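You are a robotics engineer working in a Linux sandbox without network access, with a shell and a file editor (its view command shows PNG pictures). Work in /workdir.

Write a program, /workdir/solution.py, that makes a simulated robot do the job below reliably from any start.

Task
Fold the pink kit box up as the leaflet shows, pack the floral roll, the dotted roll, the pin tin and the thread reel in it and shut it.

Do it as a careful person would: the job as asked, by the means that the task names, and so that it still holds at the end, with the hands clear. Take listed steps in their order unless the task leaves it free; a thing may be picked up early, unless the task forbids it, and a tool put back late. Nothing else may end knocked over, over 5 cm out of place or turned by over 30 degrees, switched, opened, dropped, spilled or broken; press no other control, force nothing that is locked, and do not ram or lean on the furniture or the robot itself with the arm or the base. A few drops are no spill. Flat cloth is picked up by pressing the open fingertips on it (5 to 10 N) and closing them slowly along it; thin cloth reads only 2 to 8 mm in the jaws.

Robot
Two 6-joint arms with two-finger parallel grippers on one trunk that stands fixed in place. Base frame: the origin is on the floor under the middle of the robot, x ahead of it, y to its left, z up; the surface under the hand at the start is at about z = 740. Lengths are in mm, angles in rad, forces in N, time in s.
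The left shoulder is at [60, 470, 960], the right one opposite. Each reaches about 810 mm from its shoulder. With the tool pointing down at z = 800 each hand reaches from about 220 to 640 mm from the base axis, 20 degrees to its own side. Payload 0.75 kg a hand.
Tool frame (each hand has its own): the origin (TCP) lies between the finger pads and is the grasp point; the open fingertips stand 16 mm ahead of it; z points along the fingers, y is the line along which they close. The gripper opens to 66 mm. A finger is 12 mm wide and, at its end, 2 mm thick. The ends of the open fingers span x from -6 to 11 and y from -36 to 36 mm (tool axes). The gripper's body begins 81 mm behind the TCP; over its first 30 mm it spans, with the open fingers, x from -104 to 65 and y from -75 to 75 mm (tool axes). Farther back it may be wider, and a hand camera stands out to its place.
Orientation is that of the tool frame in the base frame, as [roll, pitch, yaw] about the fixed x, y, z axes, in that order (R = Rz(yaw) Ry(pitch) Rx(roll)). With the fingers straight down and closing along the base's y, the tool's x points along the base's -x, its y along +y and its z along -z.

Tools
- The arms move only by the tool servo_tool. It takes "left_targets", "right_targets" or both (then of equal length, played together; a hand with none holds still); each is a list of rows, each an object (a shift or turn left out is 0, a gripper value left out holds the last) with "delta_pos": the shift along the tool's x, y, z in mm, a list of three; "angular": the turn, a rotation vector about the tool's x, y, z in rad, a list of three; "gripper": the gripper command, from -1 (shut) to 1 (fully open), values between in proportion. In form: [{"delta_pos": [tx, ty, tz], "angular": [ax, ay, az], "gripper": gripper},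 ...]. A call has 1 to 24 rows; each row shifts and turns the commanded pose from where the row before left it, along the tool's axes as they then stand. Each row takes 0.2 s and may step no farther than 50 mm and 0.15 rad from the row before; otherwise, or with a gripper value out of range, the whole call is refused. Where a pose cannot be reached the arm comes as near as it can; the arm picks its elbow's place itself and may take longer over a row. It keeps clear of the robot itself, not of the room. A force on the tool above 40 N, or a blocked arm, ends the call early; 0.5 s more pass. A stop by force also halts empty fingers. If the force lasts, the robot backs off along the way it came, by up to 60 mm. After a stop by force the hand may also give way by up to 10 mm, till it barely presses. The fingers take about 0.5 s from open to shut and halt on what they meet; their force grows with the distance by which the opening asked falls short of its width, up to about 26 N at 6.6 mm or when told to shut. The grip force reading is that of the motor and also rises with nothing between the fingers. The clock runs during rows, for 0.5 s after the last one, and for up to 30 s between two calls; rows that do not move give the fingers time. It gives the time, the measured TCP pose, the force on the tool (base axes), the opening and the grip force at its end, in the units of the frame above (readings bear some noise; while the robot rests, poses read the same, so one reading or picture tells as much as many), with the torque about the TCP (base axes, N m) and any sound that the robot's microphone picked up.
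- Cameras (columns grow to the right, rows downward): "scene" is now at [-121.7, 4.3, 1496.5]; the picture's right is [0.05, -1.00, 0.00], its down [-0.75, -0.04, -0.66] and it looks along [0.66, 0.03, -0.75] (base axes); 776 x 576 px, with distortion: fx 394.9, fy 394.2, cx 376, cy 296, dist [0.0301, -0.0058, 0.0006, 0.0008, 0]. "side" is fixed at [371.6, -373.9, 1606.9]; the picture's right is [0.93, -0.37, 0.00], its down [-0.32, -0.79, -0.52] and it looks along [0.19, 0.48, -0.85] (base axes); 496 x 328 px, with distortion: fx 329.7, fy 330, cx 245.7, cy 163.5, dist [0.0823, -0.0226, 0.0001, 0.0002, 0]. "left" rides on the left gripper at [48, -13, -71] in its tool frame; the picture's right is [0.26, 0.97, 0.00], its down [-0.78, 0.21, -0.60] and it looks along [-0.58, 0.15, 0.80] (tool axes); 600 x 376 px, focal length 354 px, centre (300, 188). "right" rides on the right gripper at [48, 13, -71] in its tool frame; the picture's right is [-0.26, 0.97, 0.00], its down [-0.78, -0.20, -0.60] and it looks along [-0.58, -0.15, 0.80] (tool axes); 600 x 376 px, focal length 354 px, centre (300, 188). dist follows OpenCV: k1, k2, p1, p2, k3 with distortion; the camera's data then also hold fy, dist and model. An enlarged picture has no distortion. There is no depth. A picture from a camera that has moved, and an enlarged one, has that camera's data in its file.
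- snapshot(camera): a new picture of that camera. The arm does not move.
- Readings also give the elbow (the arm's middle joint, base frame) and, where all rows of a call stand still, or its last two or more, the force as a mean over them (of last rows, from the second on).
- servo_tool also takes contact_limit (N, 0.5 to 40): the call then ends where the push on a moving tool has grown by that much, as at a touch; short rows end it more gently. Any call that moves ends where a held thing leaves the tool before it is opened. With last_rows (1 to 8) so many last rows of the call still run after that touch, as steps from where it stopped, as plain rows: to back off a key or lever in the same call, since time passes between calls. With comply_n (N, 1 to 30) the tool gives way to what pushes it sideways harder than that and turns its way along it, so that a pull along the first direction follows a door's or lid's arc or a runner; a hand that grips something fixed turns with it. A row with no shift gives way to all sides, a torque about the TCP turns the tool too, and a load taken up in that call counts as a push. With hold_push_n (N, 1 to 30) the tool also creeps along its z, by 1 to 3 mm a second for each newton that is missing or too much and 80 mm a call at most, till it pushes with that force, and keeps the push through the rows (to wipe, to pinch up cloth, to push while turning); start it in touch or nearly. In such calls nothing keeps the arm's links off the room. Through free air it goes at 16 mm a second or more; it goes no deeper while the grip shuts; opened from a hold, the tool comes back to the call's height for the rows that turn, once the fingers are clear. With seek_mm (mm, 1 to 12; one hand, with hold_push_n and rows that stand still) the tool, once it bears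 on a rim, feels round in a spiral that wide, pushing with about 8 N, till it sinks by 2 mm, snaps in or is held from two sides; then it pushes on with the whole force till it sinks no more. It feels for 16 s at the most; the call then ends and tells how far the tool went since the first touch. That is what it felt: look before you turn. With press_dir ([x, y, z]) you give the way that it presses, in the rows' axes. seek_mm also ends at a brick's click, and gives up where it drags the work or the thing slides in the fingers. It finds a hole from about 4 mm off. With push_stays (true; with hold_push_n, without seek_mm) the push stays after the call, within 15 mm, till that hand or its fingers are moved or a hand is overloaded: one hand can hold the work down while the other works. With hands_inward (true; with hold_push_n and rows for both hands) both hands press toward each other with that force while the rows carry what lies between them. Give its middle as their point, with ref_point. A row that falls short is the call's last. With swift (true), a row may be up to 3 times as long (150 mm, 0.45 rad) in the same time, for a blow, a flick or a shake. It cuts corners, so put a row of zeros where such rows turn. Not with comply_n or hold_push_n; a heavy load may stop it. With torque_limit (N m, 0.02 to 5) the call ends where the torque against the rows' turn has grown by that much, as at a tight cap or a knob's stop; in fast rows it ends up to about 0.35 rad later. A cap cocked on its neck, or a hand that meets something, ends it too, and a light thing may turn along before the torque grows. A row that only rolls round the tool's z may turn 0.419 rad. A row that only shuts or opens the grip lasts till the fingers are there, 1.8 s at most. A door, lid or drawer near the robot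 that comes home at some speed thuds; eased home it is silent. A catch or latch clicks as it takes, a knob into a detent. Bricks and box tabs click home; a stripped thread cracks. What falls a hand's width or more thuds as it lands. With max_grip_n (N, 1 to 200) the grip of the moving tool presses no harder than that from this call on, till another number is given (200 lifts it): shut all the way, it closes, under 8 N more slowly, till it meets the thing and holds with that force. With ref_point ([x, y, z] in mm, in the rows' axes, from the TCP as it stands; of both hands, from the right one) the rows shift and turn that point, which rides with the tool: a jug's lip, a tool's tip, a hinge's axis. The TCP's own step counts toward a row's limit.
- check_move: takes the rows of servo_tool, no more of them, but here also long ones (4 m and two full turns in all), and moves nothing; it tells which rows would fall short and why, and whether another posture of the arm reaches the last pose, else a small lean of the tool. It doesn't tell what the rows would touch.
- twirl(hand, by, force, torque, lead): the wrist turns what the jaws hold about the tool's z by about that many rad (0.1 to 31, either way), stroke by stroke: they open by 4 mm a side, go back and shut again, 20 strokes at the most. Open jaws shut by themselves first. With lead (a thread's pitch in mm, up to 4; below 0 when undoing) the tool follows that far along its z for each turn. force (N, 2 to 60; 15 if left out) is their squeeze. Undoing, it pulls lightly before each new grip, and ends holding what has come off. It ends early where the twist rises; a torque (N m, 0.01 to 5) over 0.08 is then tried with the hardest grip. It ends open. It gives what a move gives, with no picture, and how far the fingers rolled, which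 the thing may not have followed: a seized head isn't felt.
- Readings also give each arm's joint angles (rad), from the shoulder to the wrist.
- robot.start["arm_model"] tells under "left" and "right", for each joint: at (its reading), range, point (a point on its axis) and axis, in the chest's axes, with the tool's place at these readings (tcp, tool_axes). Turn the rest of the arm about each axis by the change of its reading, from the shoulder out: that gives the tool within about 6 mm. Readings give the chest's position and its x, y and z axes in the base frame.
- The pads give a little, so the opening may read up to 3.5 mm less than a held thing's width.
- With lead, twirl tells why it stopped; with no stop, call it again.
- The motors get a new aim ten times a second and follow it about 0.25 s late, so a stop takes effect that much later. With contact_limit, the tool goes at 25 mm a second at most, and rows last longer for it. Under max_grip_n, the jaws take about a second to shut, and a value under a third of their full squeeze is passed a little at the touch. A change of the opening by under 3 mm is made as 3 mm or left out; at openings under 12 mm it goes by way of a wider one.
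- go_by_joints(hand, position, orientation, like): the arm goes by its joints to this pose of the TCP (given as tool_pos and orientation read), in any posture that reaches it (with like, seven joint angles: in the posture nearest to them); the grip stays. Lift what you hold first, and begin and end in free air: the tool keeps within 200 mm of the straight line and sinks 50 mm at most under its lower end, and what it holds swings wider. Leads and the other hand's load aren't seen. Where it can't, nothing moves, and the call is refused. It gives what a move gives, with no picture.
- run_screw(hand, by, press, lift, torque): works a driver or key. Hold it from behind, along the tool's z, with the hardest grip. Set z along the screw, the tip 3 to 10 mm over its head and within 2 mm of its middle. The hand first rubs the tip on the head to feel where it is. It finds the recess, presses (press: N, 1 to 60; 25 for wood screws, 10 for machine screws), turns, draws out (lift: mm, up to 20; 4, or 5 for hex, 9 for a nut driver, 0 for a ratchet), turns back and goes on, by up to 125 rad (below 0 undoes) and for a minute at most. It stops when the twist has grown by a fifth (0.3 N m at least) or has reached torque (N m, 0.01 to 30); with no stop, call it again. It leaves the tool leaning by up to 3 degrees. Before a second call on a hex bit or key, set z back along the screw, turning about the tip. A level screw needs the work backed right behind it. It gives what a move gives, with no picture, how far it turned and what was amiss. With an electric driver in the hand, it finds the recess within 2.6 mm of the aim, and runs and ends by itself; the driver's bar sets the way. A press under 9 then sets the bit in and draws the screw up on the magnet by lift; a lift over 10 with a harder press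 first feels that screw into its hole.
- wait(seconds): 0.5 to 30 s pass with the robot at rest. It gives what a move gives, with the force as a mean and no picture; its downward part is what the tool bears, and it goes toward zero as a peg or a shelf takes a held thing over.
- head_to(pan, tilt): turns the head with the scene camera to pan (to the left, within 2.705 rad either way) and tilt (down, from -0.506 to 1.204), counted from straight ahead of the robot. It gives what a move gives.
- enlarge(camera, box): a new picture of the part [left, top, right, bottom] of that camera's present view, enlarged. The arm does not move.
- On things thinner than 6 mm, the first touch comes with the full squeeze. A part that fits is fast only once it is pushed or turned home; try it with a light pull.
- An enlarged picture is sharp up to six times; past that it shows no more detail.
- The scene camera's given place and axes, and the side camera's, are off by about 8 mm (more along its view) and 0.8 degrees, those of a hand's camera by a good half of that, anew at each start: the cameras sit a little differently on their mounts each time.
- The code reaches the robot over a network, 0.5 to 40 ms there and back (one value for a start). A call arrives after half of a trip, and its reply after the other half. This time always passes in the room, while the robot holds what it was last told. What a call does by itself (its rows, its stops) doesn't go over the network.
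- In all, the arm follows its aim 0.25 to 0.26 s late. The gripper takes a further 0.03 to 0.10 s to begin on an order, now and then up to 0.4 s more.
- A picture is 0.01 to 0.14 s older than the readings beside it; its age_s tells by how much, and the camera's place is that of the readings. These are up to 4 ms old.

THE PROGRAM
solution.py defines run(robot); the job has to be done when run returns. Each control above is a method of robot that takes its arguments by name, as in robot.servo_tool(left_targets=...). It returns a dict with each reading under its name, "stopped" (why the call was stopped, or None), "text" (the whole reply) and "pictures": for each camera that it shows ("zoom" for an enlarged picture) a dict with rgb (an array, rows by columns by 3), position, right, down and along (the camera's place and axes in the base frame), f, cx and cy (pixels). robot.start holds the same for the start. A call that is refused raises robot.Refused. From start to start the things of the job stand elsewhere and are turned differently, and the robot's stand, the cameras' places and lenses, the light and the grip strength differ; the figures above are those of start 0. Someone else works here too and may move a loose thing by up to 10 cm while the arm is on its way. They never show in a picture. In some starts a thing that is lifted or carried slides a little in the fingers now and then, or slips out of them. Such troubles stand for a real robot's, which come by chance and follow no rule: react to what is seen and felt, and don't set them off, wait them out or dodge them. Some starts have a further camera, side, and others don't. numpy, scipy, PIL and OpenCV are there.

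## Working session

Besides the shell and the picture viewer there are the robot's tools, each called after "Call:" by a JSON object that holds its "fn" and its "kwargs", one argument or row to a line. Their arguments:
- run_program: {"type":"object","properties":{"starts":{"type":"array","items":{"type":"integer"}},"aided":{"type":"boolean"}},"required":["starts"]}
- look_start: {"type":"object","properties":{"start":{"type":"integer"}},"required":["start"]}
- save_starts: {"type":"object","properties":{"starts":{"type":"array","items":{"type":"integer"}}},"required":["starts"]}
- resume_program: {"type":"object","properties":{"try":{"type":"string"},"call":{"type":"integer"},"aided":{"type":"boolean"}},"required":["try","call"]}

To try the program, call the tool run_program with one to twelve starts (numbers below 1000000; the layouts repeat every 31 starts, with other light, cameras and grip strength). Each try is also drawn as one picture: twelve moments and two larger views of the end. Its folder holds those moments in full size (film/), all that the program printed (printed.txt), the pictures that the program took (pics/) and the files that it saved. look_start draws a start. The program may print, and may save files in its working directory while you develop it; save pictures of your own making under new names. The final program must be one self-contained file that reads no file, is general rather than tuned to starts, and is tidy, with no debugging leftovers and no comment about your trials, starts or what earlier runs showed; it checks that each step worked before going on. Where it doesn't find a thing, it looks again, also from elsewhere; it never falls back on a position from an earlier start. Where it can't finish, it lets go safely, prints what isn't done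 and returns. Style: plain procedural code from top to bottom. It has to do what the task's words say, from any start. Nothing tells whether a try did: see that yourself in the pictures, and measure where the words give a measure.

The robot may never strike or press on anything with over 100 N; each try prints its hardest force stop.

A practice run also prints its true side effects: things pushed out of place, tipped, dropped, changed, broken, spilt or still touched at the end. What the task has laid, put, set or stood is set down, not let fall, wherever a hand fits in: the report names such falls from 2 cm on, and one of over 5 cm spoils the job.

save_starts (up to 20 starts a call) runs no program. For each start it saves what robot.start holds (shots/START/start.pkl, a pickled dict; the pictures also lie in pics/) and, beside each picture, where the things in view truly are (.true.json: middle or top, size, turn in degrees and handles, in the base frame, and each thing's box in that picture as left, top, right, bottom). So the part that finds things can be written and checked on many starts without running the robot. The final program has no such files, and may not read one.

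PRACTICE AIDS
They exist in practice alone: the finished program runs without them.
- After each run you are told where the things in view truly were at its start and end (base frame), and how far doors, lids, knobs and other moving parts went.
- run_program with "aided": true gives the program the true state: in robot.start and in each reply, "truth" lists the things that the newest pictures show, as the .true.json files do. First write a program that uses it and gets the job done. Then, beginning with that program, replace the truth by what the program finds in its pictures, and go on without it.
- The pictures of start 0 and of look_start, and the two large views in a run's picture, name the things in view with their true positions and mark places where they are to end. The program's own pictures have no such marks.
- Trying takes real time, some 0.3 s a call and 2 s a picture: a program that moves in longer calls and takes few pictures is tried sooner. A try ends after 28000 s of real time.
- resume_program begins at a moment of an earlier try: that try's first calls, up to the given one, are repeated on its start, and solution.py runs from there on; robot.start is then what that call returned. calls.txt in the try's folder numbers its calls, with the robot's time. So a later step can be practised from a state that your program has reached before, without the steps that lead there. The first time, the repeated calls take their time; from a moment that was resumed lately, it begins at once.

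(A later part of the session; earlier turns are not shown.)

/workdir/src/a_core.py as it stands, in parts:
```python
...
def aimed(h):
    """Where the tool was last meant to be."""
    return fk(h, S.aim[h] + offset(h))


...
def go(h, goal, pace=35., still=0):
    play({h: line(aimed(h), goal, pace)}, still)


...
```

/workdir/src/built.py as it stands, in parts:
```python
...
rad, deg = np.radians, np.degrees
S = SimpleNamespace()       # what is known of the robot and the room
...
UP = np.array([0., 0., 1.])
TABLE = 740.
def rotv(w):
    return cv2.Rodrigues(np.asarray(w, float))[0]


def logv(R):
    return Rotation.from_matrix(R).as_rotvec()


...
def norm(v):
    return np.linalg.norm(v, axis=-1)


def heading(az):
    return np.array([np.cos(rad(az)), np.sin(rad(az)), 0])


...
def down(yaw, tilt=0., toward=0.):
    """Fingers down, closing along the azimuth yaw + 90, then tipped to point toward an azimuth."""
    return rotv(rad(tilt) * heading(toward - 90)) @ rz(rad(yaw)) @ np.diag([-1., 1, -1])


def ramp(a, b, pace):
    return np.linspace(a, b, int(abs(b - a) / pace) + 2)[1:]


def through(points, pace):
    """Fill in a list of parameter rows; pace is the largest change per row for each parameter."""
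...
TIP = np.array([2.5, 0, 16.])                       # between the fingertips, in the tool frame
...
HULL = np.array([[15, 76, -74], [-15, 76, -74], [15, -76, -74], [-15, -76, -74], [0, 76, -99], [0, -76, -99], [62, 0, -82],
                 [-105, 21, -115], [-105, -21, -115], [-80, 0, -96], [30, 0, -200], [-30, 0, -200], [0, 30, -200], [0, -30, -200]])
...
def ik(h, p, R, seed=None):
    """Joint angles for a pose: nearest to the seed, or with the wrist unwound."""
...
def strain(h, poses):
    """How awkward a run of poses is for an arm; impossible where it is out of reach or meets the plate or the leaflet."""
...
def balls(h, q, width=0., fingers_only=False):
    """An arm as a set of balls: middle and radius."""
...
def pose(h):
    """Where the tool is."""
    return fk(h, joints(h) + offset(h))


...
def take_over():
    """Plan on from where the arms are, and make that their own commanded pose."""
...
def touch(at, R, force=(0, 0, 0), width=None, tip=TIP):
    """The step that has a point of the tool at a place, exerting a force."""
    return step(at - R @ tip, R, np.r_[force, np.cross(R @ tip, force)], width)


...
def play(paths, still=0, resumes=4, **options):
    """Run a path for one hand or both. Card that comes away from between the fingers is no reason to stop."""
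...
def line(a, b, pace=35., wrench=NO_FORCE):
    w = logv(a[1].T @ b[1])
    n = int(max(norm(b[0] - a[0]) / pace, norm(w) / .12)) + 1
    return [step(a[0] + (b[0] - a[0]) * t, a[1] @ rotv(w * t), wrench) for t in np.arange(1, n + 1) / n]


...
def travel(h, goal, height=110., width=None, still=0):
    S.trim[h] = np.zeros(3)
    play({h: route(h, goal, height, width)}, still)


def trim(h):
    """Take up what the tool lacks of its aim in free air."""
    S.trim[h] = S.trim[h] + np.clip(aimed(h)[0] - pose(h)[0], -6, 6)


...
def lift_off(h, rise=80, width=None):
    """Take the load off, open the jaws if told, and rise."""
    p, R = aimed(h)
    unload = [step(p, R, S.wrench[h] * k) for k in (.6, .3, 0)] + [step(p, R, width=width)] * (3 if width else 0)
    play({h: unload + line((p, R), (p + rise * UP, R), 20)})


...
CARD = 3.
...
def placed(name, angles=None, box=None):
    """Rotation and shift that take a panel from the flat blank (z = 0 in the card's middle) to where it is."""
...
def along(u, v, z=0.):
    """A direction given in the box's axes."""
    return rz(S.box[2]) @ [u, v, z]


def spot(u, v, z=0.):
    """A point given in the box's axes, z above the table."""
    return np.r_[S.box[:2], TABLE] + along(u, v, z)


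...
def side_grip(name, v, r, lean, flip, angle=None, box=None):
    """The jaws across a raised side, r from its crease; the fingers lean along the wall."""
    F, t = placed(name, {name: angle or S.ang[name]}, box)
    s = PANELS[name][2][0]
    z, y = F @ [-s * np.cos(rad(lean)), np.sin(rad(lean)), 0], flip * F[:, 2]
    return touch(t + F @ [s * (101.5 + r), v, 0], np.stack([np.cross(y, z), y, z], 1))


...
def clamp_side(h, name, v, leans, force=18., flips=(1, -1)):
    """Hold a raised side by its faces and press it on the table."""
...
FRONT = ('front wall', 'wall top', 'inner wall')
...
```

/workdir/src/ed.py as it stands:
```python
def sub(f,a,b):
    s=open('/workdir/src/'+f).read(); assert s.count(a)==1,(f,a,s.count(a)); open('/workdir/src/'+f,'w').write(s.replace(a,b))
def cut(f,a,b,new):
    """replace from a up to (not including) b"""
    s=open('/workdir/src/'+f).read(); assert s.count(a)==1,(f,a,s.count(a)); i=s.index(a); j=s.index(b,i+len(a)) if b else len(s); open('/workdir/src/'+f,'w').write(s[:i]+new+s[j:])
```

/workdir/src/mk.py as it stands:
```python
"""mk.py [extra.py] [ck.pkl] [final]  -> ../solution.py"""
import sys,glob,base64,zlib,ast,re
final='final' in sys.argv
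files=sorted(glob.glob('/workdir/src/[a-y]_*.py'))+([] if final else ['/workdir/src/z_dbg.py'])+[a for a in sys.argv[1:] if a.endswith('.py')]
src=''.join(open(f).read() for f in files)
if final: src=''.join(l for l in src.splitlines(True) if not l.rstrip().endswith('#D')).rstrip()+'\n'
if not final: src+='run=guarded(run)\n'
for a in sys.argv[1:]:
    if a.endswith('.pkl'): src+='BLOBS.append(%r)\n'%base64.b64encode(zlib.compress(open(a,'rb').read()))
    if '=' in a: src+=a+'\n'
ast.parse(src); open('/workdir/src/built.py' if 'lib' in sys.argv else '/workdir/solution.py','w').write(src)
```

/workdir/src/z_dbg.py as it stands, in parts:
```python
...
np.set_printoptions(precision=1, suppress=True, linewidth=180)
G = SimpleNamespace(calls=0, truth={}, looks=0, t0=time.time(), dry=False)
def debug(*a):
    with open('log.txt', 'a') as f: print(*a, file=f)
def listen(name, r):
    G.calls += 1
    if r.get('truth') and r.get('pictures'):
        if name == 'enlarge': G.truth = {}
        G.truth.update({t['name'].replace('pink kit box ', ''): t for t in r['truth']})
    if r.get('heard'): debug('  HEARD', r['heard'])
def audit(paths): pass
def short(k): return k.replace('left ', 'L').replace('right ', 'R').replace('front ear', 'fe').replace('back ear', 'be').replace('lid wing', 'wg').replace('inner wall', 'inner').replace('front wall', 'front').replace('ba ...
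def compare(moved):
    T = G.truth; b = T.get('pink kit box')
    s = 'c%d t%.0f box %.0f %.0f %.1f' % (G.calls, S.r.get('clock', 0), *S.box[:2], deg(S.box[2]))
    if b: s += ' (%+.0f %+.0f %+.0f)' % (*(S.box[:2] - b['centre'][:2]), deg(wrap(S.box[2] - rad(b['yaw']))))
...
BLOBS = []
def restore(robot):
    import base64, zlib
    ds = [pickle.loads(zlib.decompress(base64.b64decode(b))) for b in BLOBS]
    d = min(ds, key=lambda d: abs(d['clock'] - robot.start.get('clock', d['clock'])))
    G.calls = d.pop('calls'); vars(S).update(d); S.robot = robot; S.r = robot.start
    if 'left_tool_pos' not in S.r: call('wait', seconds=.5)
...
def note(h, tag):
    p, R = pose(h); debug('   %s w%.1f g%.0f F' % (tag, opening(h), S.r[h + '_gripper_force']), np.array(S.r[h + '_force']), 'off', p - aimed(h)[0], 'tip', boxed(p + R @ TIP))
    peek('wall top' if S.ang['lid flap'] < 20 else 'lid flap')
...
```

```bash
cd /workdir/src; python3 - <<'EOF'
from ed import *
sub('z_dbg.py', "    if r.get('heard'): debug('  HEARD', r['heard'])\n", """    if r.get('heard'): debug('  HEARD', r['heard'])
    for l in r.get('text', '').splitlines():
        key = re.sub(r'[-0-9.]+', '', l)[:60]
        if not re.match(r'(left|right)_|clock|chest|head|heard', l) and name in ('servo_tool', 'go_by_joints') and G.said.setdefault(key, 0) < 2:
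            G.said[key] += 1; debug('  TEXT c%d' % G.calls, l[:230])
""")
sub('z_dbg.py', "looks=0,", "looks=0, said={},")
EOF
cat > x3.py <<'EOF'


def straddle(v, z, lean, w, finger, force=(0, 0), width=None, sway=15):
    yaw = deg(S.box[2])
    R = rotv(along(rad(lean), 0)) @ down(yaw, sway, yaw)
    return touch(spot(30, v, z), R, along(0, *force), width, TIP + [0, finger * w / 2, 0])


def roll_step(wall, roll, lean, radius, squeeze):
    top = min(66, roll / 2)
    angles = dict(zip(FRONT, (wall, top, roll - top)))
    F, t = placed('inner wall', angles, np.zeros(3))
    tip, normal = (t + F @ [0, -128.4 - radius, -CARD / 2])[1:], F[1:, 2]
    F, t = placed('front wall', angles, np.zeros(3))
    corner, face = (t + F @ [0, -123, -CARD / 2])[1:], F[1:, 2]
    out, up = -heading(lean)[:2], heading(lean + 90)[:2]
    tip = tip + out * 2.5 * (normal @ out < 0)
    w = min(56, max((corner - tip) @ face / (out @ face), (corner - tip) @ (out - .11 * up))) if roll > 50 else 56
    force = normal * np.interp(roll, [15, 30, 120], [50, 150, 250]) / radius
    return straddle(tip[0], tip[1] - TABLE, lean, w, 1, (max(force[0], 0), force[1]), w - squeeze)


def top_press(z, force=0):
    az = deg(S.box[2]) - 45
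    return touch(spot(-62, -77, z), down(az + 0, 56, az), -force * UP, 0, TIP + [5, 0, 0])


def run(robot):
    restore(robot)
    take_over()
    h, (wall, top, inner) = 'right', (S.ang[name] for name in FRONT)
    grip = clamp_side('left', 'right side', 20, (-28,), 21, (1,))
    play({'left': [touch(p + R @ TIP, R, along(-3, 0, -21)) for p, R in map(grip, ramp(S.ang['right side'], 94, 4))]}, 1)
    roll = top + inner
    way = [(wall - 12, roll, 35, 30, 0), (89, max(20, roll), 35, 32, 0), (89, 60, 35, 35, 0), (89, 90, 35, 36, 0), (89, 120, 25, 36, 2), (89, 150, 5, 35, 3)]
    first = roll_step(*way[0])
    before = first[0] + along(0, -22, 0), first[1]
    travel(h, before, width=56)
    play({h: line(before, first, 12)}, 1, max_grip_n=200)
    trim(h)
    for k in range(1, len(way)):
        play({h: [roll_step(*x) for x in through(way[k - 1:k + 1], [5, 8, 5, 5])]}, 1)
        if k > 1:
            note(h, 'way %d' % k)
    play({h: [straddle(-78.5, 15, lean, 26, -1, (2, 0)) for lean in (0, -5)]}, 1)
    play({h: [straddle(-78.5, 15, lean, w, -1, (2, 0), w - 8) for w, lean in ((22, -3), (18, 0), (15, 3), (8, 4))]}, 2)
    note(h, 'pinched')
    lift_off('left', 60, 36)
    travel('left', top_press(62), 100, 0, 1)
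    note('left', 'above')
    trim('left')
    for f in (8, 16, 22, 28):
        play({'left': [top_press(49, f - 4), top_press(49, f)]}, 1)
        note('left', 'press %d' % f)
    play({h: [straddle(-78.5, 15, -4, 10, -1)]}, 2)
    note(h, 'rocked')
    for g in (16, 11, 6):
        play({h: [straddle(-78.5, 15, -4, 10, -1)]}, 3, max_grip_n=g)
        note(h, 'eased %d' % g)
    play({h: [straddle(-78.5, 15, 0, 10, -1, width=24)]}, 3, max_grip_n=200)
    lift_off('left', 20)
    note(h, 'open')
EOF
python3 mk.py x3.py ck28_raised.pkl ck0_raised.pkl lib; python3 - <<'EOF'
import sys; sys.path.insert(0,'/workdir/src')
from built import *
import base64,zlib
for b in BLOBS:
    vars(S).update(pickle.loads(zlib.decompress(base64.b64decode(b))))
    r=straddle(-78.5,15,-4,10,-1); print(S.box, 'R',strain('right',[r]), strain('right',[roll_step(89,60,35,35,0),roll_step(50,12,35,30,0),r]))
    B=balls('right',ik('right',*r[:2]),10)
    for yaw in (0,180,90,-90):
      for az in (-45,-60):
        t=touch(spot(-62,-77,49),down(az+yaw,56,az)); A=balls('left',ik('left',*t[:2]))
        print(yaw,az,'%.1f'%strain('left',[t]),'%.0f'%np.min(norm(A[:,None,:3]-B[:,:3])-A[:,3:]-B[:,3]), t[1][:,0], (t[0]+HULL@t[1].T).min(0))
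EOF
```

```text
[378.1  60.7  -0. ] R 1.1330136804599373 1.1330136804599376
0 -45 2.7 8 [-0.4  0.4 -0.8] [168.9 -23.9 794.5]
0 -60 10.1 3 [-0.3  0.5 -0.8] [200.9   2.2 794.5]
180 -45 0.5 8 [ 0.4 -0.4  0.8] [166.9 -21.9 773.1]
180 -60 10.0 3 [ 0.3 -0.5  0.8] [199.5   4.6 773.1]
90 -45 2.0 3 [-0.7 -0.7 -0. ] [169.7  -2.1 776.3]
90 -60 10.0 -1 [-0.9 -0.5  0. ] [202.4   5.6 776.3]
-90 -45 10.3 3 [ 0.7  0.7 -0. ] [154.6 -23.5 776.3]
-90 -60 10.2 -1 [ 0.9  0.5 -0. ] [162.5   3.1 776.3]
[402.6  60.5   0. ] R 1.5548727749108686 1.5548727749108682
0 -45 2.7 7 [-0.4  0.4 -0.8] [194.6 -25.1 794.5]
0 -60 10.1 3 [-0.3  0.5 -0.8] [226.6   1.  794.5]
180 -45 0.4 7 [ 0.4 -0.4  0.8] [192.6 -23.1 773.1]
180 -60 10.1 3 [ 0.3 -0.5  0.8] [225.2   3.4 773.1]
90 -45 2.0 3 [-0.7 -0.7 -0. ] [195.4  -3.3 776.3]
90 -60 10.1 -1 [-0.9 -0.5  0. ] [228.1   4.4 776.3]
-90 -45 1.1 3 [ 0.7  0.7 -0. ] [180.3 -24.7 776.3]
-90 -60 10.1 -1 [ 0.9  0.5 -0. ] [188.2   1.9 776.3]
```

```bash
cd /workdir/src; sed -i 's/down(az + 0, 56, az), -force \* UP, 0, TIP + \[5, 0, 0\]/down(az + 180, 56, az), -force * UP, 0, TIP - [5, 0, 0]/' x3.py; python3 mk.py x3.py ck28_raised.pkl ck0_raised.pkl
```

```text
(no output)
```

Call:
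{"fn": "resume_program", "kwargs": {
  "try": "060_start28",
  "call": 268,
  "aided": true
}}

```text
start 28: the program ran to its end; ended at 640 s after 28 calls; force stops 0; side effects: kit box front is still touched; kit box inner is still touched; picture: runs/063_start28/film.png
truly, at the start (base frame, mm): pink kit box middle [407.0, 340.0, 741.0], turned -93.0 degrees; floral roll middle [470.0, 33.0, 754.0], turned 46.0 degrees; pink kit box inside top [409.0, 340.0, 743.0], turned -93.0 degrees; dotted roll middle [471.0, -60.0, 754.0], turned 83.0 degrees; pin tin middle [362.0, -104.0, 750.0], turned -74.0 degrees; thread reel middle [320.0, -5.0, 757.0], turned -151.0 degrees; pink kit box front wall middle [308.0, 345.0, 741.0], turned to -0.0 degrees (shut 90.0, open 0.0); pink kit box wall top middle [282.0, 346.0, 741.0], turned to -0.0 degrees (shut 90.0, open 0.0); pink kit box inner wall middle [257.0, 347.0, 741.0], turned to 0.0 degrees (shut 90.0, open 0.0); pink kit box left front ear middle [312.0, 469.0, 741.0], turned to -0.0 degrees (shut 90.0, open 0.0); pink kit box left side middle [413.0, 464.0, 741.0], turned to 0.0 degrees (shut 90.0, open 0.0); pink kit box right front ear middle [299.0, 221.0, 741.0], turned to -0.0 degrees (shut 90.0, open 0.0); pink kit box right side middle [401.0, 216.0, 741.0], turned to 0.0 degrees (shut 90.0, open 0.0); pink kit box back wall middle [506.0, 335.0, 741.0], turned to -0.0 degrees (shut 90.0, open 0.0); pink kit box left back ear middle [512.0, 459.0, 741.0], turned to 0.0 degrees (shut 90.0, open 0.0); pink kit box right back ear middle [500.0, 211.0, 741.0], turned to 0.0 degrees (shut 90.0, open 0.0)
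truly, at the end (base frame, mm): pink kit box middle [368.0, 65.0, 744.0], turned 0.0 degrees; floral roll middle [363.0, -242.0, 754.0], turned 0.0 degrees; pink kit box inside top [368.0, 66.0, 746.0], turned 0.0 degrees; dotted roll middle [522.0, -183.0, 754.0], turned 180.0 degrees; pin tin middle [441.0, -163.0, 750.0], turned -1.0 degrees; thread reel middle [306.0, -158.0, 757.0], turned -116.0 degrees; pink kit box inner wall middle [367.0, -6.0, 767.0], turned to 110.5 degrees (shut 90.0, open 0.0); pink kit box front wall middle [367.0, -13.0, 764.0], turned to 90.0 degrees (shut 90.0, open 0.0); pink kit box wall top middle [367.0, -10.0, 788.0], turned to 69.6 degrees (shut 90.0, open 0.0); pink kit box right front ear middle [439.0, -10.0, 763.0], turned to 89.6 degrees (shut 90.0, open 0.0); pink kit box right side middle [469.0, 63.0, 767.0], turned to 91.9 degrees (shut 90.0, open 0.0); pink kit box left front ear middle [294.0, -9.0, 765.0], turned to 89.6 degrees (shut 90.0, open 0.0); pink kit box right back ear middle [444.0, 135.0, 769.0], turned to 94.2 degrees (shut 90.0, open 0.0); pink kit box back wall middle [369.0, 164.0, 748.0], turned to -0.9 degrees (shut 90.0, open 0.0); pink kit box left side middle [266.0, 65.0, 767.0], turned to 88.3 degrees (shut 90.0, open 0.0); pink kit box left back ear middle [292.0, 139.0, 771.0], turned to 86.4 degrees (shut 90.0, open 0.0)
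truly, parts that move: pink kit box front wall turns from 90 (shut) to 0 (open) degrees: -0 at the start, -0 to 90.7 on the way, 90 at the end; pink kit box wall top turns from 90 (shut) to 0 (open) degrees: -0 at the start, -0 to 74.8 on the way, 69.6 at the end; pink kit box inner wall turns from 90 (shut) to 0 (open) degrees: 0 at the start, 0 to 111.8 on the way, 110.5 at the end; pink kit box left front ear turns from 90 (shut) to 0 (open) degrees: -0 at the start, -0 to 97.1 on the way, 89.6 at the end; pink kit box left side turns from 90 (shut) to 0 (open) degrees: 0 at the start, 0 to 88.3 on the way, 88.3 at the end; pink kit box right front ear turns from 90 (shut) to 0 (open) degrees: -0 at the start, -0 to 91.3 on the way, 89.6 at the end; pink kit box right side turns from 90 (shut) to 0 (open) degrees: 0 at the start, 0 to 92 on the way, 91.9 at the end; pink kit box back wall turns from 90 (shut) to 0 (open) degrees: -0 at the start, -0.9 to 0.1 on the way, -0.9 at the end
CRASH
```

```bash
cd /workdir; cat runs/063_start28/log.txt | sed 's/Lbe=[0-9]* //; s/Rbe=[0-9]* //'
```

```text
clamp right side cost 1.9 -28 1
  TEXT c271 left joints allow a turn about the tool's z of: [4.887, -1.222]
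  TEXT c272 left joints allow a turn about the tool's z of: [4.887, -1.047]
   card 2.1 [-0.4 -0.3 -0.6]
  TEXT c277 right joints allow a turn about the tool's z of: [3.665, -2.443]
  TEXT c278 right joints allow a turn about the tool's z of: [3.491, -2.443]
   way 2 w41.4 g0 F [-2.3 -7.8  6.2] off [ 1.  -5.9 -6. ] tip [ 30.9 -67.9  53.7]
     peek c281 front=91 inner=22 Lfe=97 Lside=80 Rfe=91 Rside=92 top=42
   way 3 w50.8 g1 F [-1.8 -5.4  7.9] off [ 0.9 -7.  -5.8] tip [ 30.8 -64.7  33. ]
     peek c283 front=90 inner=33 Lfe=97 Lside=86 Rfe=91 Rside=92 top=67
   way 4 w41.6 g2 F [-1.6 -2.9  6.7] off [ 1.  -6.4 -5.2] tip [ 30.9 -65.3  19.5]
     peek c285 front=90 inner=64 Lfe=93 Lside=87 Rfe=91 Rside=92 top=69
   way 5 w24.4 g1 F [-1.2 -0.8  3.4] off [-0.2 -2.9 -3.9] tip [ 29.6 -68.   15.1]
     peek c287 front=88 inner=83 Lfe=89 Lside=88 Rfe=91 Rside=92 top=75
   pinched w8.6 g22 F [2.9 1.9 2.7] off [-0.4  1.7  1.7] tip [ 29.6 -72.9  16.9]
     peek c290 front=90 inner=112 Lfe=90 Lside=88 Rfe=90 Rside=92 top=68
  TEXT c292 left hand out of reach, approached as far as the arm can: row 17 (row 17: the arm would meet the other arm; short by 4.0 mm and 0.105 rad)
  TEXT c293 left hand out of reach, approached as far as the arm can: row 1 (row 1: the arm would meet the other arm; short by 3.0 mm and 0.105 rad)
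ASTRAY left [434.3  64.7 842.2] [307.4  -7.6 813. ]
Traceback (most recent call last):
  File "solution.py", line 1813, in g
    try: f(robot)
         ~^^^^^^^
  File "solution.py", line 1864, in run
    travel('left', top_press(62), 100, 0, 1)
    ~~~~~~^^^^^^^^^^^^^^^^^^^^^^^^^^^^^^^^^^
  File "solution.py", line 344, in travel
    play({h: route(h, goal, height, width)}, still)
    ~~~~^^^^^^^^^^^^^^^^^^^^^^^^^^^^^^^^^^^^^^^^^^^
  File "solution.py", line 315, in play
    raise Stopped('the arm did not follow')
<run_path>.Stopped: the arm did not follow
```

```bash
cd /workdir/src; python3 - <<'EOF'
from ed import *
sub('x3.py', "    travel('left', top_press(62), 100, 0, 1)\n", """    p, R = top_press(64)[:2]
    travel('left', (p + along(0, 150, 50), R), 100, 0)
    play({'left': line(aimed('left'), (p + along(-15, 30, 15), R)) + [top_press(64)]}, 1)
""")
sub('x3.py', "((22, -3), (18, 0), (15, 3), (8, 4))", "((22, -3), (18, 0), (15, 2), (8, 2))")
EOF
python3 mk.py x3.py ck28_raised.pkl ck0_raised.pkl
```

```text
(no output)
```

Call:
{"fn": "resume_program", "kwargs": {
  "try": "060_start28",
  "call": 268,
  "aided": true
}}

```text
start 28: the program ran to its end; ended at 640 s after 28 calls; force stops 0; side effects: kit box front is still touched; kit box inner is still touched; picture: runs/064_start28/film.png
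truly, at the start (base frame, mm): pink kit box middle [407.0, 340.0, 741.0], turned -93.0 degrees; floral roll middle [470.0, 33.0, 754.0], turned 46.0 degrees; pink kit box inside top [409.0, 340.0, 743.0], turned -93.0 degrees; dotted roll middle [471.0, -60.0, 754.0], turned 83.0 degrees; pin tin middle [362.0, -104.0, 750.0], turned -74.0 degrees; thread reel middle [320.0, -5.0, 757.0], turned -151.0 degrees; pink kit box front wall middle [308.0, 345.0, 741.0], turned to -0.0 degrees (shut 90.0, open 0.0); pink kit box wall top middle [282.0, 346.0, 741.0], turned to -0.0 degrees (shut 90.0, open 0.0); pink kit box inner wall middle [257.0, 347.0, 741.0], turned to 0.0 degrees (shut 90.0, open 0.0); pink kit box left front ear middle [312.0, 469.0, 741.0], turned to -0.0 degrees (shut 90.0, open 0.0); pink kit box left side middle [413.0, 464.0, 741.0], turned to 0.0 degrees (shut 90.0, open 0.0); pink kit box right front ear middle [299.0, 221.0, 741.0], turned to -0.0 degrees (shut 90.0, open 0.0); pink kit box right side middle [401.0, 216.0, 741.0], turned to 0.0 degrees (shut 90.0, open 0.0); pink kit box back wall middle [506.0, 335.0, 741.0], turned to -0.0 degrees (shut 90.0, open 0.0); pink kit box left back ear middle [512.0, 459.0, 741.0], turned to 0.0 degrees (shut 90.0, open 0.0); pink kit box right back ear middle [500.0, 211.0, 741.0], turned to 0.0 degrees (shut 90.0, open 0.0)
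truly, at the end (base frame, mm): pink kit box middle [368.0, 63.0, 742.0], turned 0.0 degrees; floral roll middle [363.0, -242.0, 754.0], turned 0.0 degrees; pink kit box inside top [368.0, 64.0, 744.0], turned 0.0 degrees; dotted roll middle [522.0, -183.0, 754.0], turned 180.0 degrees; pin tin middle [441.0, -163.0, 750.0], turned -1.0 degrees; thread reel middle [306.0, -158.0, 757.0], turned -116.0 degrees; pink kit box inner wall middle [368.0, -8.0, 767.0], turned to 111.5 degrees (shut 90.0, open 0.0); pink kit box front wall middle [368.0, -14.0, 764.0], turned to 90.1 degrees (shut 90.0, open 0.0); pink kit box wall top middle [368.0, -11.0, 788.0], turned to 68.5 degrees (shut 90.0, open 0.0); pink kit box right front ear middle [440.0, -11.0, 763.0], turned to 89.6 degrees (shut 90.0, open 0.0); pink kit box right back ear middle [444.0, 133.0, 764.0], turned to 94.2 degrees (shut 90.0, open 0.0); pink kit box right side middle [469.0, 62.0, 765.0], turned to 91.9 degrees (shut 90.0, open 0.0); pink kit box left front ear middle [294.0, -10.0, 765.0], turned to 89.6 degrees (shut 90.0, open 0.0); pink kit box back wall middle [369.0, 162.0, 742.0], turned to -0.5 degrees (shut 90.0, open 0.0); pink kit box left back ear middle [292.0, 138.0, 766.0], turned to 86.4 degrees (shut 90.0, open 0.0); pink kit box left side middle [266.0, 63.0, 765.0], turned to 88.2 degrees (shut 90.0, open 0.0)
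truly, parts that move: pink kit box front wall turns from 90 (shut) to 0 (open) degrees: -0 at the start, -0 to 90.7 on the way, 90.1 at the end; pink kit box wall top turns from 90 (shut) to 0 (open) degrees: -0 at the start, -0 to 69.7 on the way, 68.5 at the end; pink kit box inner wall turns from 90 (shut) to 0 (open) degrees: 0 at the start, 0 to 111.5 on the way, 111.5 at the end; pink kit box left front ear turns from 90 (shut) to 0 (open) degrees: -0 at the start, -0 to 97 on the way, 89.6 at the end; pink kit box left side turns from 90 (shut) to 0 (open) degrees: 0 at the start, 0 to 88.2 on the way, 88.2 at the end; pink kit box right front ear turns from 90 (shut) to 0 (open) degrees: -0 at the start, -0 to 91.3 on the way, 89.6 at the end; pink kit box right side turns from 90 (shut) to 0 (open) degrees: 0 at the start, 0 to 92 on the way, 91.9 at the end; pink kit box back wall turns from 90 (shut) to 0 (open) degrees: -0 at the start, -0.7 to -0 on the way, -0.5 at the end
CRASH
```

```bash
cd /workdir; cat runs/064_start28/log.txt | grep -v 'joints allow' | sed 's/Lbe=[0-9]* //; s/Rbe=[0-9]* //' | tail -n +9
```

```text
   way 5 w24.1 g2 F [-1.4 -2.4  4.4] off [ 0.6 -1.9 -2.1] tip [ 30.6 -67.   17. ]
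     peek c287 front=90 inner=86 Lfe=91 Lside=88 Rfe=91 Rside=92 top=70
   pinched w8.8 g11 F [ 0.1 -0.7  1.9] off [0.4 1.5 2.6] tip [ 30.4 -73.   17.7]
     peek c290 front=90 inner=111 Lfe=90 Lside=88 Rfe=90 Rside=92 top=68
  TEXT c292 left hand out of reach, approached as far as the arm can: row 22 (row 22: the arm would meet the other arm; short by 3.0 mm and 0.087 rad)
  TEXT c293 left hand out of reach, approached as far as the arm can: row 1 (row 1: the arm would meet the other arm; short by 3.0 mm and 0.087 rad)
ASTRAY left [419.3 107.6 848.8] [308.2 142.4 865. ]
Traceback (most recent call last):
  File "solution.py", line 1813, in g
    try: f(robot)
         ~^^^^^^^
  File "solution.py", line 1865, in run
    travel('left', (p + along(0, 150, 50), R), 100, 0)
    ~~~~~~^^^^^^^^^^^^^^^^^^^^^^^^^^^^^^^^^^^^^^^^^^^^
  File "solution.py", line 344, in travel
    play({h: route(h, goal, height, width)}, still)
    ~~~~^^^^^^^^^^^^^^^^^^^^^^^^^^^^^^^^^^^^^^^^^^^
  File "solution.py", line 315, in play
    raise Stopped('the arm did not follow')
<run_path>.Stopped: the arm did not follow
```

```bash
cd /workdir/src; python3 - <<'EOF'
from ed import *
sub('x3.py', "    travel('left', (p + along(0, 150, 50), R), 100, 0)\n", """    go('left', (aimed('left')[0] + along(-40, 160, 20), aimed('left')[1]))
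    travel('left', (p + along(0, 210, 50), R), 100, 0)
""")
sub('z_dbg.py', "'(left|right)_|", "'(left|right)(_| joints)|")
EOF
python3 mk.py x3.py ck28_raised.pkl ck0_raised.pkl
```

```text
(no output)
```

Call:
{"fn": "resume_program", "kwargs": {
  "try": "060_start28",
  "call": 268,
  "aided": true
}}

```text
start 28: the program ran to its end; ended at 650 s after 32 calls; force stops 0; side effects: kit box front is still touched; kit box inner is still touched; picture: runs/065_start28/film.png
truly, at the start (base frame, mm): pink kit box middle [407.0, 340.0, 741.0], turned -93.0 degrees; floral roll middle [470.0, 33.0, 754.0], turned 46.0 degrees; pink kit box inside top [409.0, 340.0, 743.0], turned -93.0 degrees; dotted roll middle [471.0, -60.0, 754.0], turned 83.0 degrees; pin tin middle [362.0, -104.0, 750.0], turned -74.0 degrees; thread reel middle [320.0, -5.0, 757.0], turned -151.0 degrees; pink kit box front wall middle [308.0, 345.0, 741.0], turned to -0.0 degrees (shut 90.0, open 0.0); pink kit box wall top middle [282.0, 346.0, 741.0], turned to -0.0 degrees (shut 90.0, open 0.0); pink kit box inner wall middle [257.0, 347.0, 741.0], turned to 0.0 degrees (shut 90.0, open 0.0); pink kit box left front ear middle [312.0, 469.0, 741.0], turned to -0.0 degrees (shut 90.0, open 0.0); pink kit box left side middle [413.0, 464.0, 741.0], turned to 0.0 degrees (shut 90.0, open 0.0); pink kit box right front ear middle [299.0, 221.0, 741.0], turned to -0.0 degrees (shut 90.0, open 0.0); pink kit box right side middle [401.0, 216.0, 741.0], turned to 0.0 degrees (shut 90.0, open 0.0); pink kit box back wall middle [506.0, 335.0, 741.0], turned to -0.0 degrees (shut 90.0, open 0.0); pink kit box left back ear middle [512.0, 459.0, 741.0], turned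 to 0.0 degrees (shut 90.0, open 0.0); pink kit box right back ear middle [500.0, 211.0, 741.0], turned to 0.0 degrees (shut 90.0, open 0.0)
truly, at the end (base frame, mm): pink kit box middle [368.0, 63.0, 743.0], turned 0.0 degrees; floral roll middle [363.0, -242.0, 754.0], turned 0.0 degrees; pink kit box inside top [368.0, 65.0, 744.0], turned 0.0 degrees; dotted roll middle [522.0, -183.0, 754.0], turned 180.0 degrees; pin tin middle [441.0, -163.0, 750.0], turned -1.0 degrees; thread reel middle [306.0, -158.0, 757.0], turned -116.0 degrees; pink kit box inner wall middle [368.0, -8.0, 767.0], turned to 111.3 degrees (shut 90.0, open 0.0); pink kit box front wall middle [368.0, -14.0, 764.0], turned to 90.0 degrees (shut 90.0, open 0.0); pink kit box wall top middle [368.0, -11.0, 788.0], turned to 68.7 degrees (shut 90.0, open 0.0); pink kit box right front ear middle [440.0, -11.0, 763.0], turned to 89.6 degrees (shut 90.0, open 0.0); pink kit box right side middle [469.0, 62.0, 765.0], turned to 91.8 degrees (shut 90.0, open 0.0); pink kit box left front ear middle [294.0, -10.0, 765.0], turned to 89.6 degrees (shut 90.0, open 0.0); pink kit box left back ear middle [291.0, 138.0, 767.0], turned to 86.4 degrees (shut 90.0, open 0.0); pink kit box back wall middle [368.0, 162.0, 743.0], turned to -0.8 degrees (shut 90.0, open 0.0); pink kit box lid middle [369.0, 256.0, 743.0], turned to -0.0 degrees (shut 90.0, open 0.0); pink kit box left lid wing middle [255.0, 260.0, 743.0], turned to 0.0 degrees (shut 90.0, open 0.0)
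truly, parts that move: pink kit box front wall turns from 90 (shut) to 0 (open) degrees: -0 at the start, -0 to 90.7 on the way, 90 at the end; pink kit box wall top turns from 90 (shut) to 0 (open) degrees: -0 at the start, -0 to 72.3 on the way, 68.7 at the end; pink kit box inner wall turns from 90 (shut) to 0 (open) degrees: 0 at the start, 0 to 111.3 on the way, 111.3 at the end; pink kit box left front ear turns from 90 (shut) to 0 (open) degrees: -0 at the start, -0 to 97.3 on the way, 89.6 at the end; pink kit box left side turns from 90 (shut) to 0 (open) degrees: 0 at the start, 0 to 88.2 on the way, 88.2 at the end; pink kit box right front ear turns from 90 (shut) to 0 (open) degrees: -0 at the start, -0 to 91.2 on the way, 89.6 at the end; pink kit box right side turns from 90 (shut) to 0 (open) degrees: 0 at the start, 0 to 92 on the way, 91.8 at the end; pink kit box back wall turns from 90 (shut) to 0 (open) degrees: -0 at the start, -0.8 to -0 on the way, -0.8 at the end
CRASH
```

```bash
cd /workdir; cat runs/065_start28/log.txt | grep -v 'joints allow' | sed 's/Lbe=[0-9]* //; s/Rbe=[0-9]* //' | tail -n +9
```

```text
  TEXT c286 stopped in row 7 (right hand): the held thing left the tool; the commanded pose is now the measured one
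STOP stopped in row 7 (right hand): the held thing left the tool; the commanded pose is now the measured one
   way 5 w22.3 g2 F [3.3 2.  4.6] off [-0.4 -2.7 -4.3] tip [ 29.5 -67.8  14.7]
     peek c290 front=88 inner=88 Lfe=89 Lside=88 Rfe=91 Rside=92 top=72
   pinched w8.4 g18 F [1.3 2.7 1.2] off [-0.9  1.6 -0.3] tip [ 29.  -72.9  14.9]
     peek c293 front=90 inner=111 Lfe=90 Lside=88 Rfe=90 Rside=92 top=69
  TEXT c298 left hand out of reach, approached as far as the arm can: row 5 (row 5: the arm would meet the robot's body; short by 2.0 mm and 0.087 rad)
ASTRAY left [329.1 207.7 866.7] [308.5 202.4 865. ]
Traceback (most recent call last):
  File "solution.py", line 1813, in g
    try: f(robot)
         ~^^^^^^^
  File "solution.py", line 1866, in run
    travel('left', (p + along(0, 210, 50), R), 100, 0)
    ~~~~~~^^^^^^^^^^^^^^^^^^^^^^^^^^^^^^^^^^^^^^^^^^^^
  File "solution.py", line 344, in travel
    play({h: route(h, goal, height, width)}, still)
    ~~~~^^^^^^^^^^^^^^^^^^^^^^^^^^^^^^^^^^^^^^^^^^^
  File "solution.py", line 315, in play
    raise Stopped('the arm did not follow')
<run_path>.Stopped: the arm did not follow
```

```bash
cd /workdir/src; python3 - <<'EOF'
from ed import *
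sub('x3.py', "spot(30, v, z)", "spot(-40, v, z)")
cut('x3.py', "def top_press", "def run", '''def top_press(z, force=0, v=-66.5):
    yaw = deg(S.box[2])
    return touch(spot(72, v, z), down(yaw + 90, 38, yaw - 90), -force * UP, 0, TIP - [5, 0, 0])


''')
cut('x3.py', "    lift_off('left', 60, 36)", "    note('left', 'above')", '''    lift_off('left', 45, 36)
    S.box[:2] += (pose(h)[0] + pose(h)[1] @ TIP - spot(-40, -73.2))[:2] @ along(0, 1)[:2] * along(0, 1)[:2]
    debug(S.box, aimed('left')[1], top_press(0)[1])
    S.trim['left'] = np.zeros(3)
    play({'left': line(aimed('left'), top_press(64), 25) + [top_press(64)] * 2}, 1)
''')
EOF
python3 mk.py x3.py ck28_raised.pkl ck0_raised.pkl lib; python3 - <<'EOF'
import sys; sys.path.insert(0,'/workdir/src')
from built import *
import base64,zlib
for b in BLOBS:
    vars(S).update(pickle.loads(zlib.decompress(base64.b64decode(b))))
    r=straddle(-78.5,15,-4,10,-1); print(S.box, 'R',strain('right',[r]), strain('right',[roll_step(89,60,35,35,0),roll_step(50,12,35,30,0),r]))
    B=balls('right',ik('right',*r[:2]),10)
    t=top_press(50); A=balls('left',ik('left',*t[:2]))
    print('%.1f'%strain('left',[t]),'%.0f'%np.min(norm(A[:,None,:3]-B[:,:3])-A[:,3:]-B[:,3]), t[1][:,0], side_grip('right side',20,20,-28,1,92)[1][:,0], (t[0]+HULL@t[1].T).min(0))
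EOF
python3 mk.py x3.py ck28_raised.pkl ck0_raised.pkl
```

```text
[378.1  60.7  -0. ] R 1.2868337412811788 11.133552820308351
1.8 4 [-0.  -0.8  0.6] [-0.  -0.9  0.5] [374.    3.4 830.1]
[402.6  60.5   0. ] R 1.215479501795567 11.149147950280673
1.8 4 [ 0.  -0.8  0.6] [-0.  -0.9  0.5] [398.5   4.4 830.1]
```

```bash
cd /workdir/src; python3 - <<'EOF'
import sys; sys.path.insert(0,'/workdir/src')
from built import *
import base64,zlib,built
for b in BLOBS:
    vars(S).update(pickle.loads(zlib.decompress(base64.b64decode(b))))
    for x in (roll_step(50,12,35,30,0),roll_step(89,20,35,30,0),roll_step(89,60,35,35,0),roll_step(89,120,25,35,0)):
        print(np.round(ik('right',*x[:2]),2).tolist(), strain('right',[x]))
    r=straddle(-78.5,15,-4,10,-1)
    B=balls('right',ik('right',*r[:2]),10)
    t=top_press(50); A=balls('left',ik('left',*t[:2]))
    D=norm(A[:,None,:3]-B[:,:3])-A[:,3:]-B[:,3]
    for k in np.argsort(D.ravel())[:4]: print(np.unravel_index(k,D.shape), D.ravel()[k])
EOF
```

```text
[0.86, 0.42, 2.13, 1.86, 0.17, -0.86] 1.5181253048287444
[0.96, 0.47, 1.94, 0.94, 0.13, 0.15] 1.0022962148665866
[1.0, 0.54, 1.83, 0.59, 0.14, 0.53] 1.3286754990736576
[1.04, 0.65, 1.69, -0.07, 0.3, 1.17] 1.1702819059254173
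(np.int64(10), np.int64(14)) 3.897119994198519
(np.int64(13), np.int64(14)) 8.820746234736347
(np.int64(16), np.int64(14)) 17.798118041853556
(np.int64(10), np.int64(15)) 22.47741682103228
[0.8, 0.45, 2.06, 1.56, 0.21, -0.62] 1.079586350659589
[0.9, 0.51, 1.88, 0.91, 0.19, 0.12] 0.6707203843067203
[0.95, 0.57, 1.77, 0.67, 0.2, 0.4] 0.9121639988306713
[0.99, 0.68, 1.63, 0.04, 0.33, 1.0] 1.0011459728865615
(np.int64(10), np.int64(14)) 3.897119994198306
(np.int64(13), np.int64(14)) 8.820746234736262
(np.int64(16), np.int64(14)) 17.798118041853442
(np.int64(10), np.int64(15)) 22.477416821032136
```

```bash
cd /workdir/src; python3 mk.py x3.py ck28_raised.pkl ck0_raised.pkl lib; cat > /tmp/s1.py <<'EOF'
import sys; sys.path.insert(0,'/workdir/src')
from built import *
import base64,zlib,itertools
vars(S).update(pickle.loads(zlib.decompress(base64.b64decode(BLOBS[1]))))
S.box=np.array([404.,60,0]); out=[]
R0=side_grip('right side',20,20,-28,1,92)[1]
for uR,sway in itertools.product((-20,0,12,25,35),(0,8,15,22,30)):
    R=down(0,sway,0); r=touch(spot(uR,-73,15),R)
    sr=strain('right',[r])
    if sr>2.4: continue
    B=balls('right',ik('right',*r[:2]),9)
    for uL,az,lean,yaw in itertools.product((-85,85),range(-120,-29,15),(20,30,38,46,54),range(0,360,30)):
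        t=touch(spot(uL,-68,52),down(az+yaw,lean,az)); q=ik('left',*t[:2])
        if abs(q[4])<.3: continue
        turn=deg(norm(logv(R0.T@t[1])))
        if turn>100: continue
        A=balls('left',q); g=np.min(norm(A[:,None,:3]-B[:,:3])-A[:,3:]-B[:,3])
        if g<18: continue
        H=t[0]+HULL@t[1].T; sl=strain('left',[t])
        if sl>3 or H[:,2].min()<740+58: continue
        out.append((g-turn/8,uR,sway,round(sr,1),uL,az,lean,yaw,round(sl,1),round(turn),round(g),round(H[:,0].min()),round(H[:,2].min()-740),round(q[4],2)))
out.sort(reverse=True); seen={}
for o in out:
    k=(o[1],o[4])
    if seen.setdefault(k,0)<2: seen[k]+=1; print([float(x) for x in o[1:]])
EOF
python3 /tmp/s1.py
```

```text
[-20.0, 30.0, 1.6, 85.0, -105.0, 46.0, 180.0, 2.4, 24.0, 59.0, 430.0, 66.0, 1.07]
[-20.0, 30.0, 1.6, 85.0, -105.0, 38.0, 180.0, 3.0, 18.0, 48.0, 427.0, 89.0, 1.1]
[0.0, 30.0, 1.5, 85.0, -105.0, 46.0, 180.0, 2.4, 24.0, 41.0, 430.0, 66.0, 1.07]
[35.0, 8.0, 1.9, -85.0, -30.0, 46.0, 150.0, 1.6, 42.0, 42.0, 162.0, 68.0, 0.51]
[35.0, 8.0, 1.9, -85.0, -45.0, 46.0, 180.0, 0.9, 48.0, 41.0, 185.0, 66.0, 0.31]
[12.0, 0.0, 2.2, -85.0, -30.0, 46.0, 150.0, 1.6, 42.0, 35.0, 162.0, 68.0, 0.51]
[12.0, 0.0, 2.2, -85.0, -45.0, 46.0, 180.0, 0.9, 48.0, 36.0, 185.0, 66.0, 0.31]
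[0.0, 30.0, 1.5, 85.0, -105.0, 38.0, 180.0, 3.0, 18.0, 32.0, 427.0, 89.0, 1.1]
[25.0, 8.0, 1.5, -85.0, -30.0, 46.0, 150.0, 1.6, 42.0, 33.0, 162.0, 68.0, 0.51]
[12.0, 30.0, 1.5, 85.0, -105.0, 46.0, 180.0, 2.4, 24.0, 30.0, 430.0, 66.0, 1.07]
[25.0, 8.0, 1.5, -85.0, -45.0, 46.0, 180.0, 0.9, 48.0, 33.0, 185.0, 66.0, 0.31]
[0.0, 0.0, 1.7, -85.0, -45.0, 46.0, 180.0, 0.9, 48.0, 27.0, 185.0, 66.0, 0.31]
[0.0, 0.0, 1.7, -85.0, -30.0, 46.0, 150.0, 1.6, 42.0, 25.0, 162.0, 68.0, 0.51]
[12.0, 30.0, 1.5, 85.0, -105.0, 46.0, 120.0, 1.5, 74.0, 29.0, 452.0, 61.0, 1.08]
[25.0, 30.0, 1.4, 85.0, -105.0, 46.0, 180.0, 2.4, 24.0, 19.0, 430.0, 66.0, 1.07]
[25.0, 30.0, 1.4, 85.0, -105.0, 46.0, 210.0, 2.9, 28.0, 18.0, 430.0, 68.0, 1.07]
[35.0, 30.0, 1.4, 85.0, -105.0, 46.0, 120.0, 1.5, 74.0, 20.0, 452.0, 61.0, 1.08]
```

```bash
cd /workdir/src; python3 - <<'EOF'
from ed import *
sub('x3.py', "spot(-40, v, z)", "spot(0, v, z)")
sub('x3.py', "spot(-40, -73.2)", "spot(0, -73.2)")
sub('x3.py', "down(yaw, sway, yaw)", "down(yaw, np.interp(lean, [6, 35], [30, 2]), yaw)")
sub('x3.py', "touch(spot(72, v, z), down(yaw + 90, 38, yaw - 90)", "touch(spot(82, v, z), down(yaw + 78, 43, yaw - 102)")
sub('x3.py', "    debug(S.box, aimed('left')[1], top_press(0)[1])\n", "")
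EOF
python3 mk.py x3.py ck28_raised.pkl ck0_raised.pkl lib; python3 - <<'EOF'
import sys; sys.path.insert(0,'/workdir/src')
from built import *
import base64,zlib
for b in BLOBS:
    vars(S).update(pickle.loads(zlib.decompress(base64.b64decode(b))))
    r=straddle(-78.5,15,-4,10,-1)
    print([round(ik('right',*x[:2])[4],2) for x in (roll_step(50,12,35,30,0),roll_step(89,60,35,35,0),roll_step(89,120,25,35,0),roll_step(89,135,15,35,0),r)], strain('right',[roll_step(50,12,35,30,0),roll_step(89,60,35,35,0),roll_step(89,120,25,35,0),r]))
    B=balls('right',ik('right',*r[:2]),10)
    t=top_press(50); A=balls('left',ik('left',*t[:2]))
    print('%.1f'%strain('left',[t]),'%.0f'%np.min(norm(A[:,None,:3]-B[:,:3])-A[:,3:]-B[:,3]), t[1][:,0], (t[0]+HULL@t[1].T).min(0))
EOF
python3 mk.py x3.py ck28_raised.pkl ck0_raised.pkl
```

```text
[np.float64(0.51), np.float64(0.54), np.float64(0.41), np.float64(0.53), np.float64(0.92)] 1.518866810642407
1.5 28 [-0.2 -0.7  0.7] [395.9  13.  815.9]
[np.float64(0.58), np.float64(0.6), np.float64(0.46), np.float64(0.55), np.float64(0.92)] 1.4430961602315395
1.7 28 [-0.1 -0.7  0.7] [420.4  14.2 815.9]
```

Call:
{"fn": "resume_program", "kwargs": {
  "try": "060_start28",
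  "call": 268,
  "aided": true
}}

```text
start 28: the program ran to its end; ended at 650 s after 47 calls; force stops 0; side effects: none; picture: runs/066_start28/film.png
truly, at the start (base frame, mm): pink kit box middle [407.0, 340.0, 741.0], turned -93.0 degrees; floral roll middle [470.0, 33.0, 754.0], turned 46.0 degrees; pink kit box inside top [409.0, 340.0, 743.0], turned -93.0 degrees; dotted roll middle [471.0, -60.0, 754.0], turned 83.0 degrees; pin tin middle [362.0, -104.0, 750.0], turned -74.0 degrees; thread reel middle [320.0, -5.0, 757.0], turned -151.0 degrees; pink kit box front wall middle [308.0, 345.0, 741.0], turned to -0.0 degrees (shut 90.0, open 0.0); pink kit box wall top middle [282.0, 346.0, 741.0], turned to -0.0 degrees (shut 90.0, open 0.0); pink kit box inner wall middle [257.0, 347.0, 741.0], turned to 0.0 degrees (shut 90.0, open 0.0); pink kit box left front ear middle [312.0, 469.0, 741.0], turned to -0.0 degrees (shut 90.0, open 0.0); pink kit box left side middle [413.0, 464.0, 741.0], turned to 0.0 degrees (shut 90.0, open 0.0); pink kit box right front ear middle [299.0, 221.0, 741.0], turned to -0.0 degrees (shut 90.0, open 0.0); pink kit box right side middle [401.0, 216.0, 741.0], turned to 0.0 degrees (shut 90.0, open 0.0); pink kit box back wall middle [506.0, 335.0, 741.0], turned to -0.0 degrees (shut 90.0, open 0.0); pink kit box left back ear middle [512.0, 459.0, 741.0], turned to 0.0 degrees (shut 90.0, open 0.0); pink kit box right back ear middle [500.0, 211.0, 741.0], turned to 0.0 degrees (shut 90.0, open 0.0)
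truly, at the end (base frame, mm): pink kit box middle [375.0, 57.0, 742.0], turned 0.0 degrees; floral roll middle [363.0, -242.0, 754.0], turned 0.0 degrees; pink kit box inside top [375.0, 59.0, 743.0], turned 0.0 degrees; dotted roll middle [522.0, -183.0, 754.0], turned 180.0 degrees; pin tin middle [441.0, -163.0, 750.0], turned -1.0 degrees; thread reel middle [306.0, -158.0, 757.0], turned -116.0 degrees; pink kit box inner wall middle [375.0, -13.0, 765.0], turned to 92.3 degrees (shut 90.0, open 0.0); pink kit box front wall middle [375.0, -20.0, 764.0], turned to 89.4 degrees (shut 90.0, open 0.0); pink kit box wall top middle [375.0, -17.0, 787.0], turned to 86.8 degrees (shut 90.0, open 0.0); pink kit box right front ear middle [448.0, -17.0, 765.0], turned to 89.6 degrees (shut 90.0, open 0.0); pink kit box left front ear middle [302.0, -16.0, 765.0], turned to 89.6 degrees (shut 90.0, open 0.0); pink kit box right side middle [477.0, 56.0, 764.0], turned to 88.9 degrees (shut 90.0, open 0.0); pink kit box left side middle [274.0, 57.0, 764.0], turned to 89.0 degrees (shut 90.0, open 0.0); pink kit box right back ear middle [452.0, 128.0, 764.0], turned to 94.1 degrees (shut 90.0, open 0.0); pink kit box left back ear middle [299.0, 132.0, 764.0], turned to 86.4 degrees (shut 90.0, open 0.0); pink kit box back wall middle [376.0, 156.0, 742.0], turned to -0.0 degrees (shut 90.0, open 0.0)
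truly, parts that move: pink kit box front wall turns from 90 (shut) to 0 (open) degrees: -0 at the start, -0 to 90.7 on the way, 89.4 at the end; pink kit box wall top turns from 90 (shut) to 0 (open) degrees: -0 at the start, -0 to 86.8 on the way, 86.8 at the end; pink kit box inner wall turns from 90 (shut) to 0 (open) degrees: 0 at the start, 0 to 111 on the way, 92.3 at the end; pink kit box left front ear turns from 90 (shut) to 0 (open) degrees: -0 at the start, -0 to 97.6 on the way, 89.6 at the end; pink kit box left side turns from 90 (shut) to 0 (open) degrees: 0 at the start, 0 to 89 on the way, 89 at the end; pink kit box right front ear turns from 90 (shut) to 0 (open) degrees: -0 at the start, -0 to 91.3 on the way, 89.6 at the end; pink kit box right side turns from 90 (shut) to 0 (open) degrees: 0 at the start, 0 to 92 on the way, 88.9 at the end; pink kit box back wall turns from 90 (shut) to 0 (open) degrees: -0 at the start, -0.8 to 1.7 on the way, -0 at the end
```

```bash
cd /workdir; cat runs/066_start28/log.txt | grep -v 'joints allow' | sed 's/Lbe=[0-9]* //; s/Rbe=[0-9]* //' | tail -n +5
```

```text
   way 3 w51.7 g0 F [ 0.4 -3.3  7.7] off [ 0.6 -5.  -4.4] tip [  0.5 -62.6  34.4]
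     peek c283 front=91 inner=27 Lfe=98 Lside=85 Rfe=91 Rside=92 top=66
   way 4 w41.4 g1 F [ 0.5 -0.7  6.4] off [ 0.6 -4.4 -2.5] tip [  0.6 -63.2  22.2]
     peek c285 front=89 inner=52 Lfe=92 Lside=88 Rfe=91 Rside=92 top=75
  TEXT c286 stopped in row 9 (right hand): the held thing left the tool; the commanded pose is now the measured one
STOP stopped in row 9 (right hand): the held thing left the tool; the commanded pose is now the measured one
   way 5 w22.3 g3 F [-0.8  1.6  4.8] off [-1.  -2.4 -3.1] tip [ -1.1 -67.5  15.9]
     peek c290 front=88 inner=84 Lfe=90 Lside=88 Rfe=91 Rside=92 top=76
   pinched w8.6 g18 F [-1.4  1.3  1.1] off [-2.2  2.4 -0.1] tip [ -2.3 -72.1  15. ]
     peek c293 front=90 inner=111 Lfe=90 Lside=88 Rfe=90 Rside=92 top=69
   above w0.0 g17 F [-6.2  4.1  2.1] off [-0.9  2.9 -0.5] tip [ 80.3 -67.2  66.9]
     peek c296 front=90 inner=111 Lfe=90 Lside=88 Rfe=90 Rside=92 top=69
   press 8 w0.0 g16 F [-3.7  3.8 11.5] off [-1.6  3.6 -5.4] tip [ 79.5 -66.3  46.9]
     peek c298 front=90 inner=110 Lfe=90 Lside=88 Rfe=90 Rside=92 top=70
   press 16 w0.0 g17 F [-5.8  5.6 20.4] off [-1.3  3.1 -5.3] tip [ 79.7 -66.8  47. ]
     peek c300 front=90 inner=110 Lfe=90 Lside=88 Rfe=90 Rside=92 top=70
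   press 22 w0.0 g17 F [-0.6  2.1 24.6] off [-1.2  2.8 -5.2] tip [ 79.8 -67.1  47. ]
     peek c302 front=90 inner=110 Lfe=90 Lside=88 Rfe=90 Rside=92 top=71
   press 28 w0.0 g17 F [-3.7  3.  30.2] off [-1.1  2.8 -5.1] tip [ 79.9 -67.1  47.1]
     peek c304 front=90 inner=109 Lfe=90 Lside=88 Rfe=90 Rside=92 top=71
   rocked w9.0 g19 F [-4.6 -9.2  3.3] off [-0.9 -0.8  0.2] tip [ -0.9 -74.4  14.8]
     peek c306 front=90 inner=103 Lfe=90 Lside=89 Rfe=90 Rside=92 top=78
  HEARD click, click
   eased 16 w9.0 g14 F [-3.8 -9.4  3.2] off [-0.8 -0.6  0.2] tip [ -0.8 -74.2  14.8]
     peek c308 front=90 inner=100 Lfe=90 Lside=89 Rfe=90 Rside=92 top=80
   eased 11 w9.2 g11 F [-4.5 -9.2  3.2] off [-0.8 -0.5  0.1] tip [ -0.8 -74.1  14.7]
     peek c310 front=90 inner=100 Lfe=90 Lside=89 Rfe=90 Rside=92 top=80
   eased 6 w9.4 g7 F [-4.8 -8.2  3.3] off [-0.6 -0.3  0. ] tip [ -0.8 -73.9  14.6]
     peek c312 front=90 inner=97 Lfe=90 Lside=89 Rfe=90 Rside=92 top=83
   open w24.6 g0 F [ 1.9  4.7 -1.6] off [1.6 0.8 3.9] tip [  1.6 -72.6  18.9]
     peek c315 front=89 inner=92 Lfe=90 Lside=89 Rfe=90 Rside=89 top=87
```

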